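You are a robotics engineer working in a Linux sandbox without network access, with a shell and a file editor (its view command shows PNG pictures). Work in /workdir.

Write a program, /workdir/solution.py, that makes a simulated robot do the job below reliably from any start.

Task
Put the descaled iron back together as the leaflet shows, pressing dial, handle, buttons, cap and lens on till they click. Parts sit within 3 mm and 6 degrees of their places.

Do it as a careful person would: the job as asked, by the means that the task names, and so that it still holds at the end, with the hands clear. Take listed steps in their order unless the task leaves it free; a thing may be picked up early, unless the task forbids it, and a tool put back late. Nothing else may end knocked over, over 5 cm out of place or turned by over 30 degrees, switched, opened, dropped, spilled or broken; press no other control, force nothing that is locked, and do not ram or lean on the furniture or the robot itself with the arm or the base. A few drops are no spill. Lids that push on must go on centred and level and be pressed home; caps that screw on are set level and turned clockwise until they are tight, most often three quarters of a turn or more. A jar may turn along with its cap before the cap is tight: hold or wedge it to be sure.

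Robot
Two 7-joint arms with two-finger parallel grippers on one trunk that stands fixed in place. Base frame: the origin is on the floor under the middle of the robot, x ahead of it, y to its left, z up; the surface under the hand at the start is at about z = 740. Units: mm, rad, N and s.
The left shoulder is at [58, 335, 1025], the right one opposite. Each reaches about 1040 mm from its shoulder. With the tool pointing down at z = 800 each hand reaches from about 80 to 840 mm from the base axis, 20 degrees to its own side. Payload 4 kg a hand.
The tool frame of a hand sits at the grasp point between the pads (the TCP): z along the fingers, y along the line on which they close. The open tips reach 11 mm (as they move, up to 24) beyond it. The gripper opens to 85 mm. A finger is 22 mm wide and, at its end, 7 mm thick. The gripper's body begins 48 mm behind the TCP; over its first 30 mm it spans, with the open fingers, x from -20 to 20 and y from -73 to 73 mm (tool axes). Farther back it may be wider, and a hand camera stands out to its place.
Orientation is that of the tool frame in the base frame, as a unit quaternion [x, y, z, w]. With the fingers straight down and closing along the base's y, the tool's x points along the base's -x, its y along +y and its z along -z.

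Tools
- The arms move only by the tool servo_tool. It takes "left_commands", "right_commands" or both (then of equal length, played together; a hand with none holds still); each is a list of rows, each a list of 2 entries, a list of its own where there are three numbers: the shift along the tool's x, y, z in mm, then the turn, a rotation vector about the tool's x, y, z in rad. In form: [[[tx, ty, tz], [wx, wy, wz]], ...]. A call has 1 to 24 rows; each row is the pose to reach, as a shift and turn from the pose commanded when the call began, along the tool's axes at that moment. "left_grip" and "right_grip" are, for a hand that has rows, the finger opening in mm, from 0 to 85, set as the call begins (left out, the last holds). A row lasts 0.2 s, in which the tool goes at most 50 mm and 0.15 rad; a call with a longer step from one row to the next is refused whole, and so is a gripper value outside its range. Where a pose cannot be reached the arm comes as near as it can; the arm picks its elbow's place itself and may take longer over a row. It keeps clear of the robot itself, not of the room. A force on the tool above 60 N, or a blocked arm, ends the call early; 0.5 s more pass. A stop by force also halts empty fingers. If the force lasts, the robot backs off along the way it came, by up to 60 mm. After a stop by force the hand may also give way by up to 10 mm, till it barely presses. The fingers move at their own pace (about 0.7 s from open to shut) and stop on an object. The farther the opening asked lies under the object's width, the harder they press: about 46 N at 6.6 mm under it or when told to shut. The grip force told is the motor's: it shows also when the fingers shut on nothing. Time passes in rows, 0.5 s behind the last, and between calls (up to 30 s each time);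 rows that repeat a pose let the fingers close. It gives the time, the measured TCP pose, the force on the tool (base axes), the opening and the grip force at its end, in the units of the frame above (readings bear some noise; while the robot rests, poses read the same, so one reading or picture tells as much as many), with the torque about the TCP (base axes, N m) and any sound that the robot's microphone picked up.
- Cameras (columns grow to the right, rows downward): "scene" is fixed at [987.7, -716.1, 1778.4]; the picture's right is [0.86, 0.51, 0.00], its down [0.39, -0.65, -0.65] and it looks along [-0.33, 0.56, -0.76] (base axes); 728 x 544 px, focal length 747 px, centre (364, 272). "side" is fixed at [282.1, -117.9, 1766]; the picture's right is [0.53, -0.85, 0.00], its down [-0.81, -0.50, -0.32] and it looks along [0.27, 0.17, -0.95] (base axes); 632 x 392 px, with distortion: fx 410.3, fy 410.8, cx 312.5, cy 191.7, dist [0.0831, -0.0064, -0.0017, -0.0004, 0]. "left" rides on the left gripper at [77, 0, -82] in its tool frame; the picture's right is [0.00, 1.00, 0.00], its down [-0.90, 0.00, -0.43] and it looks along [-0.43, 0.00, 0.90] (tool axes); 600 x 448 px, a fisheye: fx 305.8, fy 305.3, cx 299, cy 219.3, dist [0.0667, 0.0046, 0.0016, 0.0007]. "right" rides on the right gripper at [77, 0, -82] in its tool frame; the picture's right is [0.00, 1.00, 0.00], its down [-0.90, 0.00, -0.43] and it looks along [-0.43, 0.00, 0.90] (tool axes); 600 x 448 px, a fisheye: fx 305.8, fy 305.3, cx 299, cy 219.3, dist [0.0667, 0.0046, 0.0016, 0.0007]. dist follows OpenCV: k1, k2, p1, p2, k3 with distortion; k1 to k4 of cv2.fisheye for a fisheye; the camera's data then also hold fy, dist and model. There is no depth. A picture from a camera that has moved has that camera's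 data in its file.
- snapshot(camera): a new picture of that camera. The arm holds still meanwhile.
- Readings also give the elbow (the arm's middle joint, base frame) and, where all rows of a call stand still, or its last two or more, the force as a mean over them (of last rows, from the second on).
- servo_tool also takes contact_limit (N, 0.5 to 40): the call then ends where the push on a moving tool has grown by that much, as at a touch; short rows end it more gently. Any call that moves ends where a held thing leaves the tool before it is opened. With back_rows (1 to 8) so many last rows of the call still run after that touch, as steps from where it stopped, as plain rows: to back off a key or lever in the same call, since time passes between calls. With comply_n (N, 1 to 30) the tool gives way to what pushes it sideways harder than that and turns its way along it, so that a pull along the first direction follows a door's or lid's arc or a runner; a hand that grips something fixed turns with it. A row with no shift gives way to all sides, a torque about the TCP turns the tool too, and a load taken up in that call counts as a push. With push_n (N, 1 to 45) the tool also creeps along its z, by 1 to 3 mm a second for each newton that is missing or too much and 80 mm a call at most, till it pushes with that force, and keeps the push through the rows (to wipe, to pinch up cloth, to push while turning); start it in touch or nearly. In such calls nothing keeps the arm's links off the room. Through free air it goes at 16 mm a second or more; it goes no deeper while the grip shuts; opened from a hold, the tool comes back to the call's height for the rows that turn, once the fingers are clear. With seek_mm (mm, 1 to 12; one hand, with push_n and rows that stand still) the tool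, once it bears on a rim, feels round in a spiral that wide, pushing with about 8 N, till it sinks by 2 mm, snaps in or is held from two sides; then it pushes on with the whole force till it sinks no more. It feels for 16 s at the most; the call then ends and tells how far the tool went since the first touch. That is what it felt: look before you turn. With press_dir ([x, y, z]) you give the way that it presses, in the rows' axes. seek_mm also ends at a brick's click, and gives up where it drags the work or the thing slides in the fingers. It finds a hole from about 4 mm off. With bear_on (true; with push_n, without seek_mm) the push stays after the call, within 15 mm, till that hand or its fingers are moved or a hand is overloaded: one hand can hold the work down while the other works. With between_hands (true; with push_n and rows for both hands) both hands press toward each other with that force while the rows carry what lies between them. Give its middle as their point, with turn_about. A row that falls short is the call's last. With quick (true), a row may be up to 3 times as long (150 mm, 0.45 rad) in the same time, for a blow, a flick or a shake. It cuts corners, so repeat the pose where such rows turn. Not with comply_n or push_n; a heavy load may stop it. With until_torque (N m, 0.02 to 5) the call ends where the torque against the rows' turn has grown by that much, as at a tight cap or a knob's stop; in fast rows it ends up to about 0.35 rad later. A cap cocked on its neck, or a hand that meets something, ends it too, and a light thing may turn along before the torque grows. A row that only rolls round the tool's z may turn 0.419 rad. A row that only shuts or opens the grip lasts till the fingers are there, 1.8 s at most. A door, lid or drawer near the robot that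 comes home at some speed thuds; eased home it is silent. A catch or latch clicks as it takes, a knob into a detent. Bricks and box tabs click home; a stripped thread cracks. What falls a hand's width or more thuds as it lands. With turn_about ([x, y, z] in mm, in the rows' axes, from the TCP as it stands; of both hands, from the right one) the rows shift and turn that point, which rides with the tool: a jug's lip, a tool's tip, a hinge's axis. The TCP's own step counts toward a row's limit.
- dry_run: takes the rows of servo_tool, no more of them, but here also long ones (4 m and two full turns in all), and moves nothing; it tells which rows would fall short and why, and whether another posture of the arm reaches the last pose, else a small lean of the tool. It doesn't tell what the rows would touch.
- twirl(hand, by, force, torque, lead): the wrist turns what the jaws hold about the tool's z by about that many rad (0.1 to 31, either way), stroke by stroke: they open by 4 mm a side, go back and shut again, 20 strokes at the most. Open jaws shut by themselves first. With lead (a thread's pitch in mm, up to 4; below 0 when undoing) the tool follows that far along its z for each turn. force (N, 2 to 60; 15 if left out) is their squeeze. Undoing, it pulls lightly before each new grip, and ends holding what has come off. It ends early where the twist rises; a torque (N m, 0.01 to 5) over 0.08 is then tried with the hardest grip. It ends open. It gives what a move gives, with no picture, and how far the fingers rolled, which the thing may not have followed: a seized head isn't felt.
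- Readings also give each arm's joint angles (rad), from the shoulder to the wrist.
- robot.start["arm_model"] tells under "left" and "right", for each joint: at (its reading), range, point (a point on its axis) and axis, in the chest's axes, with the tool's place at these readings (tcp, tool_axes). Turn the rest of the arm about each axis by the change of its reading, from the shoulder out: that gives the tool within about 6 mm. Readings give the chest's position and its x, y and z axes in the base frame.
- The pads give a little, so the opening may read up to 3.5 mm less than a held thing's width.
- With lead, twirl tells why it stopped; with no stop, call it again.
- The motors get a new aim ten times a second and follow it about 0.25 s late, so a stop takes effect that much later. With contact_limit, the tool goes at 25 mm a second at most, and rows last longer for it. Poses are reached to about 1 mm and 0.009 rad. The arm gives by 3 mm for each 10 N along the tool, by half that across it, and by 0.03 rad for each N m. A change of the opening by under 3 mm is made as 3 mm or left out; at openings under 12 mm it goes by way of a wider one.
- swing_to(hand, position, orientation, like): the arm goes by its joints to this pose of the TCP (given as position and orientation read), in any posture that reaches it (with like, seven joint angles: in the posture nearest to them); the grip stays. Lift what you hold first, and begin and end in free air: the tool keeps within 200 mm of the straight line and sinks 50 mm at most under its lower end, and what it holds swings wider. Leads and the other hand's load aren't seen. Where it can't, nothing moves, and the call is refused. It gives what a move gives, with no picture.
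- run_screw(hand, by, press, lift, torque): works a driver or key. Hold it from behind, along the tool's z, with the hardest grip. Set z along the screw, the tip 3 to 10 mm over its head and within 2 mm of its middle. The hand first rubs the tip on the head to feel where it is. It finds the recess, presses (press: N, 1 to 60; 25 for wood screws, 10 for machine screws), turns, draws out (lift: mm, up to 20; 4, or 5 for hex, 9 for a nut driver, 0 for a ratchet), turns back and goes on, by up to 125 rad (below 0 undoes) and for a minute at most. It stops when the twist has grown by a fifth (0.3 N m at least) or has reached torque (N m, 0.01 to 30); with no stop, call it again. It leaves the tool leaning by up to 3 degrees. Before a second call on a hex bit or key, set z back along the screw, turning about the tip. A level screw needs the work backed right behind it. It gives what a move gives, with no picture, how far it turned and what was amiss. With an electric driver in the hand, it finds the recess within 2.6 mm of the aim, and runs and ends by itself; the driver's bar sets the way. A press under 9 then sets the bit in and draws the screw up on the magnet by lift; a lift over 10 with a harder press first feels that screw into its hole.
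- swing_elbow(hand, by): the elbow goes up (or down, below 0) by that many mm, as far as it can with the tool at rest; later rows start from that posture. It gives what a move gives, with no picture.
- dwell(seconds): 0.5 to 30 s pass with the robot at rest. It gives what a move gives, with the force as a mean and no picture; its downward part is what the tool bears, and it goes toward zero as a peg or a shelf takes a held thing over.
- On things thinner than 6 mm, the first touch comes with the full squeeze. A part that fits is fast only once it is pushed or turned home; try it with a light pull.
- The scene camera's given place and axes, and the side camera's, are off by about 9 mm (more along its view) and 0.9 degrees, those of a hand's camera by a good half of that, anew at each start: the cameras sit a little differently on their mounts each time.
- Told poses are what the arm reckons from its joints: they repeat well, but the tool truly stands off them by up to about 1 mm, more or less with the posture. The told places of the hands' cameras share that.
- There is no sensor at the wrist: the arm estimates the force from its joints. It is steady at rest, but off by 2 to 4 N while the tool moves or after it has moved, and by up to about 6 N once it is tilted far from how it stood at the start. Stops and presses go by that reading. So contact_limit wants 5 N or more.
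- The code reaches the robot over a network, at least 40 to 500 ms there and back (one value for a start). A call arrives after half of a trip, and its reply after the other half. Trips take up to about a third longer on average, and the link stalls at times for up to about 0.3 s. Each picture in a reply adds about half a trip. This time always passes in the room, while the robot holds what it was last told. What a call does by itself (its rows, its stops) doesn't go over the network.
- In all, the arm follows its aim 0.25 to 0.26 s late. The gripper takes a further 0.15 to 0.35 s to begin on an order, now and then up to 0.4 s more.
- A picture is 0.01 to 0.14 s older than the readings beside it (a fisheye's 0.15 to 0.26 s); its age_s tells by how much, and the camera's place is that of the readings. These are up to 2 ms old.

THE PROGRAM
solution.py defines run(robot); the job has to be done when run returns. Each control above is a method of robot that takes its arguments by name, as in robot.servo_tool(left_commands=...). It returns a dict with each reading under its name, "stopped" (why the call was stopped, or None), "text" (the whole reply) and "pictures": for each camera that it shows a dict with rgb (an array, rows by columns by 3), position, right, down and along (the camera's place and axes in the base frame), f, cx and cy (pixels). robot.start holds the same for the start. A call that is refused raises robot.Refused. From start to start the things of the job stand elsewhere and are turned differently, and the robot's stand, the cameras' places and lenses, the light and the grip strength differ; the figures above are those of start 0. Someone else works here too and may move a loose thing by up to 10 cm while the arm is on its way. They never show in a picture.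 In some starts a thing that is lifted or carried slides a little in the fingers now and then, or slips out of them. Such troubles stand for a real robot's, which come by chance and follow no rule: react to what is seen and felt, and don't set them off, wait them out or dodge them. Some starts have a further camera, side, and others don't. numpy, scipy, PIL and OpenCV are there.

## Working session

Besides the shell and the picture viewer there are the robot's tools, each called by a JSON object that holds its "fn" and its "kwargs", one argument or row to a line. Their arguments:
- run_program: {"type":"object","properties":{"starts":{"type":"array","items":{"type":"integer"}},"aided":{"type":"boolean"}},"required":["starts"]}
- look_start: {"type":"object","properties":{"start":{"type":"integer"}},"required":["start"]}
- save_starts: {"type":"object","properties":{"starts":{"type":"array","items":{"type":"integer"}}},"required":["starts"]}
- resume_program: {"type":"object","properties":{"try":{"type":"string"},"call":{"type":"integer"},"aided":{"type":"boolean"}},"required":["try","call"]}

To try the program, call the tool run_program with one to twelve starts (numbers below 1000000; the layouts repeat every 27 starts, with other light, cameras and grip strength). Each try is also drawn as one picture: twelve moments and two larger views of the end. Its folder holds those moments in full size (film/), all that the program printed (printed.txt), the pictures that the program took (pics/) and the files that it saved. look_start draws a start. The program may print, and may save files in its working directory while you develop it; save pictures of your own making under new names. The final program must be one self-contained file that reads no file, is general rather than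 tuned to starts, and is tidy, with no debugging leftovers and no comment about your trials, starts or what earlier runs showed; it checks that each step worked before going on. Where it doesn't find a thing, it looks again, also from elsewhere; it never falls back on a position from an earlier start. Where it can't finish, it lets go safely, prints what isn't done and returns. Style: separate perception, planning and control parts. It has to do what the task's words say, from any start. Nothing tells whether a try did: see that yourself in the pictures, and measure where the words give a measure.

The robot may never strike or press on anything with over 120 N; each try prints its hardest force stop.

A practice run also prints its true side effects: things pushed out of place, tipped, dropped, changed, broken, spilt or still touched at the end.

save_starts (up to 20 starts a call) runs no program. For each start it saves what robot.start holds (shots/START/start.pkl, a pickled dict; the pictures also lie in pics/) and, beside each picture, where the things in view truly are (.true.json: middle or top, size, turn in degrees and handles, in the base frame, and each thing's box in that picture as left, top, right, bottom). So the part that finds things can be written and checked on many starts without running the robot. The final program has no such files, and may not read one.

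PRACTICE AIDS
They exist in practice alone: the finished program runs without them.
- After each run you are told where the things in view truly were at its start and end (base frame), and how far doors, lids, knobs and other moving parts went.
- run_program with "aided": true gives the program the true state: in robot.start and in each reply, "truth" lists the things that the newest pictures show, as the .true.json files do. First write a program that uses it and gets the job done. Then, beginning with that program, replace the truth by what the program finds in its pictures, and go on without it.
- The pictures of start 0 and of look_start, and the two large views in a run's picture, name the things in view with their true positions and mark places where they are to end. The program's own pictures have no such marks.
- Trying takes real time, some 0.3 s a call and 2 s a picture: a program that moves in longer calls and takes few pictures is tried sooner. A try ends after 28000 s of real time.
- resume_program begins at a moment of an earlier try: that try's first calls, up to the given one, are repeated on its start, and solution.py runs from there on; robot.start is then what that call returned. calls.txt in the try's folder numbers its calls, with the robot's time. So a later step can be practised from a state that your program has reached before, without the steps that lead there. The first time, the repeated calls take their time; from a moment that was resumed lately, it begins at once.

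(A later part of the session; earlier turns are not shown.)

```bash
cd /workdir; ls; wc -l src/*; cat build.sh; cat src/10_geometry* src/20_parts*
```

```text
build.sh
dev
log.txt
pics
runs
shots
solution.py
src
start0
v
  209 src/10_geometry.py
  145 src/20_parts.py
  212 src/30_perception.py
  125 src/32_search.py
  119 src/34_bench.py
   91 src/40_reach.py
  148 src/45_grasps.py
  157 src/50_control.py
  318 src/60_job.py
 1524 total
#!/bin/sh
# usage: build.sh [dev tail files]
cd /workdir; cat src/*.py "$@" > solution.py
"""Reassembles the cordless steam iron in the order of its leaflet.

Parts: geometry, shapes, perception, planning, control, the job. Units: mm, rad, N.
A pose is a 4x4 matrix; a part's frame has its origin under its foot and x toward the iron's nose.
"""
from collections import namedtuple
from contextlib import suppress
from functools import cached_property, lru_cache
from itertools import product

import cv2
import numpy as np
from scipy.spatial.transform import Rotation

# ======================================================================================
# Geometry
# ======================================================================================

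HANDS = ("left", "right")
UP = np.array([0.0, 0.0, 1.0])


def rot_z(angle):
    c, s = np.cos(angle), np.sin(angle)
    return np.array([[c, -s, 0], [s, c, 0], [0, 0, 1.0]])


def rot_y(angle):
    c, s = np.cos(angle), np.sin(angle)
    return np.array([[c, 0, s], [0, 1.0, 0], [-s, 0, c]])


def frame(position=(0, 0, 0), rotation=np.eye(3)):
    pose = np.eye(4)
    pose[:3, :3], pose[:3, 3] = rotation, position
    return pose


def level(x, y, z, yaw=0.0):
    return frame((x, y, z), rot_z(yaw))


def twist(vector):
    """The pose with the given shift (first three) and rotation vector (last three)."""
    return frame(vector[:3], cv2.Rodrigues(np.array(vector[3:6], float))[0])


def untwist(pose):
    return np.r_[pose[:3, 3], Rotation.from_matrix(pose[:3, :3]).as_rotvec()]


def inverse(pose):
    return frame(-pose[:3, :3].T @ pose[:3, 3], pose[:3, :3].T)


def apply(pose, points):
    return np.asarray(points, float) @ pose[:3, :3].T + pose[:3, 3]


def shifted(pose, x=0.0, y=0.0, z=0.0):
    return frame(pose[:3, 3] + (x, y, z), pose[:3, :3])


def yaw_of(pose):
    return np.arctan2(pose[1, 0], pose[0, 0])


def lean_of(pose):
    return np.arccos(np.clip(pose[2, 2], -1, 1))


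def wrap(angle):
    return (angle + np.pi) % (2 * np.pi) - np.pi


def unit(vectors):
    return vectors / np.maximum(np.linalg.norm(vectors, axis=-1, keepdims=True), 1e-12)


def pointing_down(yaw, tilt=0.0):
    """Tool axes with the fingers down; at yaw 0 the camera is on the -x side and tilt swings the tips to +x."""
    return rot_z(yaw) @ rot_y(-tilt) @ np.diag([-1.0, 1.0, -1.0])


def circle(diameter, x=0.0, y=0.0, sides=24):
    angles = np.arange(sides) * 2 * np.pi / sides
    return np.c_[x + diameter / 2 * np.cos(angles), y + diameter / 2 * np.sin(angles)]


def rounded(corners, radius):
    """The outline with its sharp corners rounded."""
    corners, outline = np.asarray(corners, float), []
    for before, corner, after in zip(np.roll(corners, 1, 0), corners, np.roll(corners, -1, 0)):
        back, ahead = unit(before - corner), unit(after - corner)
        turn = np.pi - np.arccos(np.clip(back @ ahead, -1, 1))
        if turn < 0.6 or radius <= 0:
            outline.append(corner)
            continue
        reach = radius * np.tan(turn / 2)
        centre = corner + unit(back + ahead) * np.hypot(reach, radius)
        start = np.r_[corner + back * reach - centre, 0]
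        outline += [centre + (rot_z(turn * k / 5) @ start)[:2] for k in range(6)]
    return np.array(outline)


def mirrored(half, radius=0.0):
    """An outline from its half at y > 0, given from the nose to the back."""
    other = [(x, -y) for x, y in half[::-1] if y > 0]
    return rounded(list(half) + other, radius)


def slab(back, front, width, radius=0.0):
    return mirrored([(front, width / 2), (back, width / 2)], radius)


def bow(back, nose, width, power, radius, cut=None):
    """The iron's pointed outline, cut off square at x = cut."""
    stations = np.linspace(nose, back if cut is None else cut, 14 if cut is None else 8)
    return mirrored([(x, width / 2 * (1 - ((x - back) / (nose - back)) ** power)) for x in stations], radius)


class Solid:
    """A convex body between two outlines with matching corners."""

    def __init__(self, low, bottom, top, high=None, drawn=True):
        self.low = np.c_[low, np.full(len(low), float(bottom))]
        self.high = np.c_[low if high is None else high, np.full(len(low), float(top))]
        self.drawn = drawn
        low_next, high_next = np.roll(self.low, -1, 0), np.roll(self.high, -1, 0)
        self.sides = unit(np.cross(high_next - self.low, self.high - low_next))
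        self.normals = np.vstack([self.sides, UP, -UP])
        self.corners = np.vstack([self.low, self.high])
        self.offsets = (self.corners @ self.normals.T).max(0)
        self.centre = self.corners.mean(0)
        self.radius = np.linalg.norm(self.corners - self.centre, axis=1).max()

    def distance(self, points):
        """A lower bound of the distance to the body, negative inside it."""
        return (points @ self.normals.T - self.offsets).max(-1)

    def hides(self, points, eye, margin=0.0):
        """Which of the points the body hides from the eye."""
        rays = unit(points - eye)
        near = np.linalg.norm(np.cross(rays, self.centre - eye), axis=1) < self.radius + 2 * margin
        at_point = points[near] @ self.normals.T - self.offsets - margin
        at_eye = eye @ self.normals.T - self.offsets - margin
        crossing = at_point / (at_point - at_eye + 1e-12)
        enter = np.where(at_point > 0, np.where(at_eye < 0, crossing, 2.0), 0.0).max(1)
        leave = np.where((at_point <= 0) & (at_eye > 0), crossing, 1.0).min(1)
        near[near] = enter < leave
        return near

    def edges(self):
        """Start, end and the normals of the two adjoining faces, for every edge."""
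        up = np.tile(UP, (len(self.low), 1))
        return [(self.high, np.roll(self.high, -1, 0), up, self.sides),
                (self.low, np.roll(self.low, -1, 0), -up, self.sides),
                (self.low, self.high, np.roll(self.sides, 1, 0), self.sides)]


def rim(outline, height):
    """The edges of a hole in a level face."""
    start = np.c_[outline, np.full(len(outline), float(height))]
    end = np.roll(start, -1, 0)
    return start, end, np.tile(UP, (len(start), 1)), unit(np.cross(UP, end - start))


class Shape:
    """Solids and holes, with sample points along the edges. The true edges stray from these by the roughness."""

    def __init__(self, solids, rims=(), spacing=2.0, roughness=0.0):
        self.solids, self.roughness = solids, roughness
        groups = [(k, *edge) for k, solid in enumerate(solids) if solid.drawn for edge in solid.edges()]
        groups += [(-1, *edge) for edge in rims]
        rows = []
        for owner, start, end, first, second in groups:
            for a, b, n1, n2 in zip(start, end, first, second):
                count = max(1, round(np.linalg.norm(b - a) / spacing))
                along = (np.arange(count)[:, None] + 0.5) / count
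                rows.append(np.c_[a + along * (b - a), np.tile(np.r_[unit(b - a), n1, n2, owner], (count, 1))])
        rows = np.vstack(rows)
        beside = rows[:, :3] + 0.3 * (rows[:, 9:12] - rows[:, 6:9] * (abs(rows[:, 8:9]) > 0.99))
        for k, solid in enumerate(solids):
            keep = (solid.distance(beside) > 0) | (rows[:, 12] == k) | (rows[:, 12] < 0)
            rows, beside = rows[keep], beside[keep]
        self.points, self.tangents, self.first, self.second = (rows[:, i:i + 3] for i in (0, 3, 6, 9))
        self.owner = rows[:, 12].astype(int)
        self.crease = (self.first * self.second).sum(1) < 0.8
        self.corners = np.vstack([solid.corners for solid in solids])
        self.height = self.corners[:, 2].max()
        self.reach = np.linalg.norm(self.corners[:, :2], axis=1).max()

    def seen_from(self, eye):
        """Indices of the edge samples in sight of the eye (given in the shape's frame)."""
        facing_first = ((eye - self.points) * self.first).sum(1) > 0
        facing_second = ((eye - self.points) * self.second).sum(1) > 0
        outline = facing_first != facing_second
        index = np.flatnonzero(np.where(self.owner < 0, facing_first, outline | (facing_first & self.crease)))
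        lifted = self.points[index] + 0.3 * unit(eye - self.points[index]) + 0.05 * UP
        for k, solid in enumerate(self.solids):
            keep = ~solid.hides(lifted, eye) | (self.owner[index] == k)
            index, lifted = index[keep], lifted[keep]
        return index

    def hides(self, points, eye, margin=0.0):
        return np.any([solid.hides(points, eye, margin) for solid in self.solids], axis=0)

    def distance(self, points):
        return np.min([solid.distance(points) for solid in self.solids], axis=0)


# ======================================================================================
# The parts and the gripper
# ======================================================================================

TABLE = 740.0
QUARTER = np.pi / 2
ONE_WAY, TWO_WAYS, ANY_WAY = 1, 2, 24

# A thing's colour against the table's (brightness, red over green, green over blue, as logarithms), how far
# that varies, and the height at which its outline shows best.
Look = namedtuple("Look", "tint spread height")

# A way to hold a part: where along its x, the yaw of the tool, the width between the pads, the finger tips'
# heights over its foot, and how far off the pads' middle it may sit.
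Grip = namedtuple("Grip", "x yaw width tips slides", defaults=[(0,)])

# A spot at which the finger tips press a part home: where along its x, how high it is, its radius, and the opening.
Push = namedtuple("Push", "x top radius width", defaults=[0])

# turns: its equivalent yaws. rims: the heights over its seat at which it meets a guide, first the one on which it
# lands when off centre. early: how far above its seat the fingers may let go.
Kind = namedtuple("Kind", "name shape look turns grips pushes rims early clicks", defaults=[ONE_WAY, (), (), (), 0, False])


def post(diameter, bottom, top, x=0.0, y=0.0):
    return Solid(circle(diameter, x, y, 24 if diameter < 12 else 48), bottom, top)


def soleplate_shape():
    solids = [Solid(bow(-113.3, 115.2, 112.5, 2.75, 5.1), 0, 4.1), Solid(bow(-109.3, 109.8, 102.3, 2.75, 5.1), 4.1, 16)]
    pins = [post(6.1, 16, 43, x, y) for x, y in ((-91.8, 16), (-91.8, -16), (6.3, 0))]
    return Shape(solids + pins, [rim(circle(16.7, 48.2), 16), rim(slab(-58.7, -21.4, 27.2), 16)])


def skirt_shape():
    holes = [circle(7, -90, 16), circle(7, -90, -16), circle(7, 8.1), circle(17, 50.1), slab(-57.2, -18.8, 28.6)]
    body = Solid(bow(-110.9, 113.1, 110.2, 2.75, 5.7), 0, 16, bow(-108.1, 111.7, 104.3, 2.75, 5.7))
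    return Shape([body], [rim(hole, 16) for hole in holes])


def tank_shape():
    solids = [Solid(bow(-160.9, 58.6, 96.8, 2.75, 4.5, -50), 0, 14), Solid(bow(-160.9, 52.4, 90.6, 2.75, 3.6, -47.5), 14, 24.2),
              Solid(mirrored([(21.3, 15), (-0.1, 24.1), (-50.1, 24.1)], 5.5), 24.2, 54), post(13.2, 24.2, 32, 36.4)]
    holes = [circle(13.5, -23.9, 12.5), circle(13.5, -23.9, -12.5), circle(8.8, 6.2)]
    return Shape(solids, [rim(hole, 54) for hole in holes] + [rim(circle(8.6, 36.4), 32)])


def heel_shape():
    return Shape([Solid(slab(-19, 19, 96, 7), 0, 14.5), Solid(slab(-17.5, 17.5, 95.5, 5), 14.5, 34, slab(-16.3, 16.3, 47.8, 1)),
                  Solid(slab(-16, 16, 43.8, 1), 34, 54), Solid(slab(-7.4, 7.4, 20, 0.5), 54, 65)])


def handle_shape():
    outlines = [mirrored([(-47.7, 14), (-56.7, 22.8), (-85.8, 22.8)], 7), slab(-54.7, 16.1, 28.1),
                mirrored([(86.2, 15), (65.4, 24), (18.1, 24), (10.1, 14)], 7)]
    solids = [Solid(outline, bottom, top) for outline in outlines for bottom, top in ((0, 13.8), (13.8, 24.1))]
    holes = [circle(9.2, 41, 12.5), circle(9.2, 41, -12.5), circle(17.2, 71.1)]
    return Shape(solids + [post(6.1, 24.1, 29.5, -69)], [rim(hole, 24.1) for hole in holes])


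def thermostat_shape():
    blocks = [Solid(slab(-18.1, 18.1, 26.1, 3), 0, 13.1), Solid(slab(-16, 16, 20, 2.2), 13.1, 20)]
    return Shape(blocks + [post(12.1, 20, 27), post(6, 27, 37)])


def rack_shape():
    """The rack, with its origin under the rod."""
    blocks = [Solid(slab(x - 15, x + 15, 30, 3), 6, top) for x, top in ((-151, 22), (-101, 22), (-51, 22), (0, 40))]
    return Shape([Solid(slab(-171, 19, 40, 3), 0, 6)] + blocks)


def leaflet_shape():
    """The leaning sheet on its stand; its origin lies under a strip along the lower edge."""
    return Shape([Solid(slab(-15, 15, 420), 0, 0.5, drawn=False), Solid(slab(-15, -13, 420), 0, 262, slab(142, 144, 420)),
                  Solid(slab(-12, 190, 418), 0, 240, slab(132, 190, 418), drawn=False)], spacing=8)


@lru_cache(None)
def gripper_at(width):
    """The palm and the fingers at this opening, in the tool frame."""
    tip, half = tip_reach(width), width / 2

    def band(x, inner, outer, side):
        return slab(-x, x, outer - inner) + (0, side * (inner + outer) / 2)

    solids = [Solid(slab(-38, 38, 84), -130, -74)]
    for side in (1, -1):
        solids += [Solid(band(11, half, half + 6.5, side), tip - 38, tip),
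                   Solid(band(7.5, half + 6, half + 14, side), tip - 40, tip - 5, band(7.5, half + 6, half + 12.5, side)),
                   Solid(band(20, 5, 68, side), -90, tip - 37, band(20, half + 1, half + 26, side))]
    return Shape(solids, spacing=3.0)


def tip_reach(width):
    """How far the finger tips reach beyond the TCP at this opening."""
    return np.sqrt(57.5 ** 2 - (width / 2 - 5.7) ** 2) - 34.2


def grey(brightness, spread, height):
    return Look((brightness, -0.18, -0.29), (spread, 0.07, 0.08), height)


BUILT_UP = Look((0, -0.3, -0.31), (0.5, 0.45, 0.1), 26)
CAMERA_AND_WRIST = Shape([Solid(slab(38, 112, 50), -135, -70), post(96, -310, -130)], spacing=12)
LEAFLET = Kind("leaflet", leaflet_shape(), grey(0.35, 0.3, 0))
RACK = Kind("rack", rack_shape(), Look((-0.65, 0.05, -0.05), (0.35, 0.12, 0.14), 15))
SOLEPLATE = Kind("soleplate", soleplate_shape(), grey(0.2, 0.17, 12), ONE_WAY, [Grip(-91.8, yaw, 38, (34,)) for yaw in (0, np.pi)])
THERMOSTAT = Kind("thermostat", thermostat_shape(), Look((-0.05, 0.03, 0.45), (0.35, 0.15, 0.25), 19), TWO_WAYS,
                  [Grip(0, 0, 26, (8, 5.5)), Grip(0, QUARTER, 36, (8, 5.5))], [Push(0, 38, 3)], (8,), early=2)
SEAL = Kind("seal", Shape([post(15.8, 0, 30.4)], [rim(circle(5.9), 31.8)]), Look((-0.3, 0.65, -0.05), (0.3, 0.25, 0.15), 24),
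            ANY_WAY, [Grip(0, 0, 16, (14,))], [Push(0, 32, 8)], (8,))
SKIRT = Kind("skirt", skirt_shape(), grey(-0.3, 0.22, 12), ONE_WAY, [Grip(-83.2, yaw, 52, (7,)) for yaw in (QUARTER, -QUARTER)],
             [Push(-5, 16, 11, 60)], (28, 23.7, 12), early=12)
TANK = Kind("tank", tank_shape(), Look((-0.15, -1.0, -0.35), (0.35, 0.35, 0.12), 24), ONE_WAY,
            [Grip(-14, yaw, 48, (32,)) for yaw in (0, np.pi)] + [Grip(-14.4, yaw, 71.4, (37,)) for yaw in (QUARTER, -QUARTER)],
            [Push(-8, 54, 11)], (12, 7.7))
HEEL = Kind("heel rest", heel_shape(), grey(0.3, 0.3, 28), TWO_WAYS, [Grip(0, 0, 44, (38,)), Grip(0, QUARTER, 32, (38,))],
            [Push(0, 65, 8)], (12,))
DIAL = Kind("dial", Shape([post(52.5, 0, 14.6)], roughness=0.8), Look((0.2, -0.16, 0.25), (0.25, 0.07, 0.2), 12), ANY_WAY,
            [Grip(0, 0, 53, (2,))], [Push(0, 15, 11)], (10,), clicks=True)
PUMP = Kind("pump", Shape([post(12.6, 1, 29.7), post(7.4, 29.7, 61)]), grey(0.3, 0.3, 25), ANY_WAY,
            [Grip(0, 0, 8, (38,))], [Push(0, 62, 4)], (30,))
HANDLE = Kind("handle", handle_shape(), grey(-0.2, 0.22, 20), ONE_WAY, [Grip(-4, yaw, 28, (4,)) for yaw in (0, np.pi)],
              [Push(x, 24, 11) for x in (-54, -42, -60, -25)], (32, 11), clicks=True)
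BUTTON = Kind("button", Shape([post(17.6, 0, 13.9)]), Look((-0.1, -0.55, -0.72), (0.35, 0.2, 0.22), 11), ANY_WAY,
              [Grip(0, 0, 18, (2,), (0, 3, -3))], [Push(0, 15, 9)], (8,), clicks=True)
ROD = Kind("rod", Shape([post(7.1, 0, 48), post(15.7, 48, 98.2)]), Look((-0.1, -0.6, 0.16), (0.4, 0.2, 0.17), 85),
           ANY_WAY, [Grip(0, 0, 16, (84,))], [Push(0, 100, 8)], (56, 80, 32, 10), early=8)
LENS = Kind("lens", Shape([post(15.7, 0, 12.8)]), Look((0, 0.2, 0.55), (0.3, 0.2, 0.35), 9), ANY_WAY,
            [Grip(0, 0, 16, (2,))], [Push(0, 14, 8)], (5,), clicks=True)
CAP = Kind("cap", Shape([post(20.8, 0, 15.5)], roughness=0.8), grey(0.35, 0.2, 13), ANY_WAY,
           [Grip(0, 0, 21, (2,), (0, 4, -4, 7.5, -7.5))], [Push(0, 16, 10)], (8,), clicks=True)

# The leaflet's steps: the part, the part that locates it, and its seat in that one's frame.
STEPS = [(THERMOSTAT, SOLEPLATE, (-40, 0, 8)), (SEAL, SOLEPLATE, (48.2, 0, 8)), (SKIRT, SOLEPLATE, (-1.85, 0, 16)),
         (TANK, SOLEPLATE, (42, 0, 32)), (HEEL, SOLEPLATE, (-91.8, 0, 32)), (DIAL, THERMOSTAT, (0, 0, 27)),
         (PUMP, TANK, (-23.9, 12.5, 24)), (PUMP, TANK, (-23.9, -12.5, 24)), (HANDLE, SOLEPLATE, (-22.9, 0, 86)),
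         (BUTTON, HANDLE, (41, 12.5, 24)), (BUTTON, HANDLE, (41, -12.5, 24)), (ROD, HANDLE, (71.1, 0, -56)),
         (LENS, HANDLE, (-69, 0, 24)), (CAP, TANK, (36.4, 0, 24.2))]

# Where pumps and rod stand in the rack, and how high the rim of the rod's hole lies over its foot.
RACKED = [(PUMP, (-101, 0, 6)), (PUMP, (-51, 0, 6)), (ROD, (0, 0, 6))]
RACK_RIMS = (34,)
```

```bash
cd /workdir; cat src/45_grasps* src/50_control*
```

```text
# ======================================================================================
# Planning: where and how to hold and to press
# ======================================================================================

TILTS = np.radians([0, -7, 7, -14, 14, -21, 21, -28, 28, -35, 35, -42])
OPEN_BY, LET_GO_BY = 14, 5
LIFT = 45
AWKWARD = 60

# Where a part is to go: its pose, the height over it from which it has to go straight down, and how early the
# fingers may let go.
Goal = namedtuple("Goal", "pose lift early", defaults=[LIFT, 0])

# One part's way to a goal: the tool's pose in the part's frame, and which of its equivalent turns is meant where.
Transfer = namedtuple("Transfer", "cost hand width grasp source_turn goal_turn early")


def posture_cost(hand, tool):
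    angles = joint_angles(hand, tool)
    if angles is None or abs(angles[6]) > 2.8 or angles[5] > 1.95 or angles[3] > 2.45 or SIDE[hand] * tool[1, 3] < -260:
        return np.inf
    stretch = np.linalg.norm(wrist_offset(hand, tool))
    return (max(stretch - 660, 0) / 20) ** 2 + 30 * max(abs(angles[6]) - 2.2, 0) ** 2 + 0.05 * angles[6] ** 2


def crowding_cost(tool, width, obstacles):
    """Grows as the hand comes near things, and is infinite where it would touch one."""
    gripper, cost = gripper_at(round(width)), 0.0
    points = apply(tool, np.vstack([gripper.points[::2], CAMERA_AND_WRIST.points]))
    for body in obstacles:
        shape, pose, doubt = body.kind.shape, body.world(), 10 * (body.kind is LEAFLET)
        local = apply(inverse(pose), points)
        local = local[((local > shape.corners.min(0) - 8 - doubt) & (local < shape.corners.max(0) + 8 + doubt)).all(1)]
        if len(local):
            gap = min(shape.distance(local).min(), gripper.distance(apply(inverse(tool) @ pose, shape.points[::3])).min()) - doubt
            if gap < 0.5:
                return np.inf
            cost += max(8 / gap - 1, 0) + max(6 - gap, 0)
    return cost


def cheapest_turn(hand, goal, turns, grasp, width, obstacles, like=None):
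    """Of a goal's equivalent turns, the one best suited to the grasp: (cost, turn, how early to let go)."""
    options = []
    for turn in (level(0, 0, 0, 2 * np.pi * k / turns) for k in range(turns)):
        tool = goal.pose @ turn @ grasp
        swing = 0 if like is None else np.linalg.norm(untwist(inverse(like) @ tool)[3:])
        options.append((posture_cost(hand, shifted(tool, z=goal.lift)) + swing, turn, tool))
    best = (np.inf, None, 0)
    for cost, turn, tool in sorted(options, key=lambda option: option[0]):
        for height in range(0, goal.early + 1, 2):
            if cost + height < best[0] and posture_cost(hand, tool) < np.inf:
                total = cost + height + crowding_cost(shifted(tool, z=height), width, obstacles)
                best = (total, turn, height) if total < best[0] else best
    return best


def grasps(kind):
    """Every way to hold the part, as (cost, width, tool pose in the part's frame), cheapest first."""
    ways = []
    for grip in kind.grips:
        for tilt, slide, (rank, tips) in product(TILTS, grip.slides, enumerate(grip.tips)):
            height = tips + 7 * np.cos(tilt) + 11 * abs(np.sin(tilt)) - slide * np.sin(tilt)
            pads = frame((grip.x, 0, height), pointing_down(grip.yaw, tilt))
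            cost = (np.degrees(tilt) + 3) ** 2 / 100 + abs(slide) / 2 + 3 * rank
            ways.append((cost, grip.width, pads @ frame((-slide, 0, 7 - tip_reach(grip.width)))))
    return sorted(ways, key=lambda way: way[0])


def plan_transfer(kind, source, goal, obstacles):
    """The best way for one hand to take a part from the source to the goal, or None."""
    best = Transfer(np.inf, *[None] * 6)
    for (cost, width, grasp), hand in product(grasps(kind), HANDS):
        if cost >= best.cost:
            break
        taking = cheapest_turn(hand, Goal(source), kind.turns, grasp, min(width + OPEN_BY, 85), obstacles)
        if cost + taking[0] < best.cost:
            placing = cheapest_turn(hand, goal, kind.turns, grasp, width + LET_GO_BY, obstacles)
            if cost + taking[0] + placing[0] < best.cost:
                best = Transfer(cost + taking[0] + placing[0], hand, width, grasp, taking[1], *placing[1:])
    return best if best.hand else None


def plan_relay(kind, source, goal, spots, obstacles):
    """A first transfer, and the pose on the table at which it ends, from where the goal is in easy reach."""
    for spot, yaw in product(spots[:20], np.arange(0, 2 * np.pi / kind.turns, QUARTER / 2)):
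        stop = level(*spot, TABLE, yaw)
        second = plan_transfer(kind, stop, goal, obstacles)
        first = second and second.cost < AWKWARD and plan_transfer(kind, source, Goal(stop), obstacles)
        if first and first.cost < AWKWARD:
            return first, stop
    return None, None


def can_reach(kind, goal, obstacles):
    return any(cheapest_turn(hand, goal, kind.turns, grasp, width + LET_GO_BY, obstacles)[0] < np.inf
               for (_, width, grasp), hand in product(grasps(kind), HANDS))


def nearer_stands(pose):
    """Other places and turns for the iron, toward the robot, the closest first."""
    moves = product(range(0, -101, -20), range(-80, 81, 40), np.radians([0, -20, 20, -40, 40, -70, 70]))
    moves = sorted(moves, key=lambda move: np.hypot(*move[:2]) + 100 * abs(move[2]))
    return [shifted(pose @ level(0, 0, 0, turn), x, y) for x, y, turn in moves[1:]]


def plan_slide(part, stand, obstacles):
    """The way to hold a part of the iron so as to slide the iron to that stand, or None."""
    iron = part.chain()[-1]
    way = between(iron.pose, stand, 6)
    swept = np.vstack([apply(pose, iron.kind.shape.points[::4]) for pose in way])
    if any(body.kind.shape.distance(apply(inverse(body.world()), swept)).min() < 8 for body in obstacles if iron not in body.chain()):
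        return None
    for (cost, width, grasp), hand in product(grasps(part.kind), HANDS):
        taking, turn, _ = cheapest_turn(hand, Goal(part.world()), part.kind.turns, grasp, width + OPEN_BY, obstacles)
        if taking < AWKWARD:
            hold = shifted(inverse(iron.pose) @ part.world() @ turn @ grasp, z=LIFT)
            if all(posture_cost(hand, pose @ hold) < AWKWARD for pose in way):
                return Transfer(cost + taking, hand, width, grasp, turn, turn, 0)
    return None


def plan_push(part, push, obstacles, preferred, present):
    """The hand, and its pose in the part's frame, with which the finger tips just touch the spot; or None.

    On a broad top the tips lean a little, so that their low edge bears on the very spot."""
    spot, best = frame((push.x, 0, 0)), (np.inf, None)
    goal = Goal(part.world() @ spot, 25 + part.kind.early)
    for hand, tilt in product((preferred, *HANDS), TILTS):
        edge = 11 * np.sign(tilt) * (push.radius > 5)
        cost = (abs(np.degrees(tilt)) - 7 * (push.radius > 5)) ** 2 / 40 + 4 * (hand != preferred)
        if cost < best[0]:
            top = push.top + (0 if edge else push.radius * abs(np.tan(tilt)))
            grasp = frame((0, 0, top), pointing_down(0, tilt)) @ frame((-edge, 0, -tip_reach(push.width)))
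            extra, turn, _ = cheapest_turn(hand, goal, TWO_WAYS if push.width else ANY_WAY, grasp, push.width, obstacles, present)
            if cost + extra < best[0]:
                best = (cost + extra, (hand, spot @ turn @ grasp))
    return best[1]


def pecks(kind, count):
    """Small shifts and turns, spiralling outward, with which a part feels for its guide."""
    for k in range(count):
        radius, angle = 0.33 * np.sqrt(k), 2.4 * k
        turn = 0 if kind.turns == ANY_WAY else np.sin(1.7 * k) * min(0.004 + 0.0005 * k, 0.012)
        yield level(radius * np.cos(angle), radius * np.sin(angle), 0, turn)


# ======================================================================================
# Control
# ======================================================================================

ROWS_PER_CALL = 20
TOUCH = 7.0
GIVE = np.array([0.15, 0.15, 0.6])


class Setback(Exception):
    """A step did not go as planned and may be tried again."""


class Arm:
    """Moves one hand and keeps its latest readings. Rows count from the commanded pose, tracked here as the aim."""

    def __init__(self, robot, hand):
        self.robot, self.hand, self.reply = robot, hand, robot.start
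        self.eye = Eye()
        self.bias = np.zeros(3)
        self.first_view = self.view_of(robot.start["pictures"][hand])
        self.aim = self.pose
        self.load, self.plan, self.parked, self.clicks = None, None, False, 0

    def call(self, control, **arguments):
        try:
            self.reply = {**self.reply, **getattr(self.robot, control)(**arguments)}
        except self.robot.Refused as refusal:
            raise Setback(f"a move of the {self.hand} arm was refused: {refusal}") from None
        sounds = [line for line in self.reply["text"].splitlines() if line.startswith("heard")]
        self.clicks += any("snap" in line or "click" in line for line in sounds)
        return self.reply

    def reading(self, name):
        return np.array(self.reply[f"{self.hand}_{name}"], float)

    @property
    def pose(self):
        return frame(self.reading("position") + self.bias, Rotation.from_quat(self.reading("orientation")).as_matrix())

    @property
    def width(self):
        return float(self.reading("width"))

    @property
    def grasp(self):
        """The tool's pose in the frame of the part that it holds."""
        return inverse(self.load.parent.pose @ self.load.pose)

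    def view_of(self, picture):
        view = View(self.eye, picture, self.width)
        self.bias += (view.pose[:3, 3] - self.pose[:3, 3]) * (0.5 if self.bias.any() else 1)
        return view

    def settle(self):
        """Lets the free arm come to rest, and squares the aim with where it stands."""
        self.call("dwell", seconds=0.5)
        miss = untwist(inverse(self.aim) @ self.pose)
        self.aim = self.aim @ twist(miss * (0.6 if np.linalg.norm(miss * (1, 1, 1, 100, 100, 100)) < 1.3 else 1))

    def look(self):
        self.settle()
        return self.view_of(self.call("snapshot", camera=self.hand)["pictures"][self.hand])

    def servo(self, poses, grip=None, bearing=False, **options):
        """One servo call through these poses. Tells whether the hand arrived, or bears on something as it should."""
        steps = [untwist(inverse(self.aim) @ pose).tolist() for pose in poses]
        options[f"{self.hand}_commands"] = [[step[:3], step[3:]] for step in steps]
        if grip is not None:
            options[f"{self.hand}_grip"] = float(np.clip(grip, 0, 85))
        stopped = self.call("servo_tool", **options)["stopped"]
        miss = untwist(inverse(poses[-1]) @ self.pose)
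        close = bearing or np.linalg.norm(miss[:3]) < 6 and np.linalg.norm(miss[3:]) < 0.04
        arrived = close and not stopped and "commanded pose" not in self.reply["text"]
        self.aim, self.parked = poses[-1] if arrived else self.pose, False
        if stopped and "as much as was asked" not in stopped:
            raise Setback(f"the {self.hand} arm {stopped}")
        return arrived

    def rows_through(self, waypoints):
        rows = [self.aim]
        for waypoint in waypoints:
            rows += between(rows[-1], waypoint)
        return rows[1:]

    def follow(self, waypoints, grip=None):
        rows = self.rows_through(waypoints)
        rows = [row for row, before in zip(rows, [self.aim] + rows) if not np.allclose(row, before, atol=1e-6)] or rows[-1:]
        return all(self.servo(rows[first:first + ROWS_PER_CALL], grip) for first in range(0, len(rows), ROWS_PER_CALL))

    def raise_elbow(self):
        if abs(self.reading("joint angles")[2]) > 0.35:
            self.call("swing_elbow", hand=self.hand, by=300)
            self.aim = self.pose

    def fly(self, goal, obstacles, grip=None):
        """Goes to the goal with the fingers and their load above all that lies on the table."""
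        goal = within_reach(self.hand, goal)
        load = apply(inverse(self.grasp), self.load.kind.shape.corners) if self.load else np.zeros((0, 3))
        for _ in range(3):
            if self.follow(route(self.hand, self.aim, self.reading("joint angles")[6], goal, load, obstacles), grip):
                return
            self.raise_elbow()
        raise Setback(f"the {self.hand} arm falls short of its goal")

    def park(self, obstacles):
        if not self.parked:
            side = SIDE[self.hand]
            self.fly(frame((450, 520 * side, TABLE + 250), pointing_down(np.pi * side)), obstacles)
            self.raise_elbow()
            self.parked = True

    def plumb(self, top, height):
        """Waypoints straight up or down from a pose, as far as the arm's reach allows."""
        return [within_reach(self.hand, shifted(top, z=z)) for z in np.linspace(0, height, int(abs(height) / 25) + 2)]

    def rise(self, height):
        self.follow(self.plumb(self.aim, height)[1:])

    def descend_to(self, goal, grip=None):
        """Goes level to above the goal, and then straight down."""
        self.follow(self.plumb(goal, max(self.aim[2, 3] - goal[2, 3], 0))[::-1], grip)

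    def set_grip(self, width):
        self.servo([self.aim], grip=width)

    def relax(self):
        """Takes the load off what the hand bears on."""
        if self.pose[2, 3] - self.aim[2, 3] > 1.5:
            self.servo(between(self.aim, at_height(self.aim, self.pose[2, 3]), 3), bearing=True)

    def feel_down(self, goal, depth, force=TOUCH, hop=0.0):
        """Goes, after a hop, over the goal and down to that depth under it, but only till it meets the force.

        Gives the height over the goal at which it came to rest."""
        top, bottom = at_height(goal, self.aim[2, 3] + hop), shifted(goal, z=-depth)
        rows = self.rows_through([shifted(self.aim, z=hop)] * bool(hop) + [top, top])
        rows += between(top, bottom, min(int(abs(top[2, 3] - bottom[2, 3]) / 4) + 1, 24 - len(rows)))
        if self.servo(rows, bearing=True, contact_limit=force):
            self.relax()
        else:
            self.aim = at_height(goal, self.pose[2, 3])
        return self.pose[2, 3] - goal[2, 3]

    def bear_down(self, goal, forces, until_click):
        """Presses with each force in turn, giving way sideways, till the tool is at the goal or something clicks."""
        unloaded, clicks = self.reading("contact_force"), self.clicks
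        for force in forces:
            aim = shifted(self.aim, *(GIVE * (self.reading("contact_force") - unloaded - force * UP)))
            aim = at_height(aim, max(aim[2, 3], goal[2, 3] - 6 - 1.2 * GIVE[2] * force))
            self.servo(self.rows_through([aim] * 4), bearing=True)
            gap = self.pose[2, 3] - goal[2, 3]
            if gap < -4 or (self.clicks > clicks if until_click else gap < 1):
                break
        self.relax()
```

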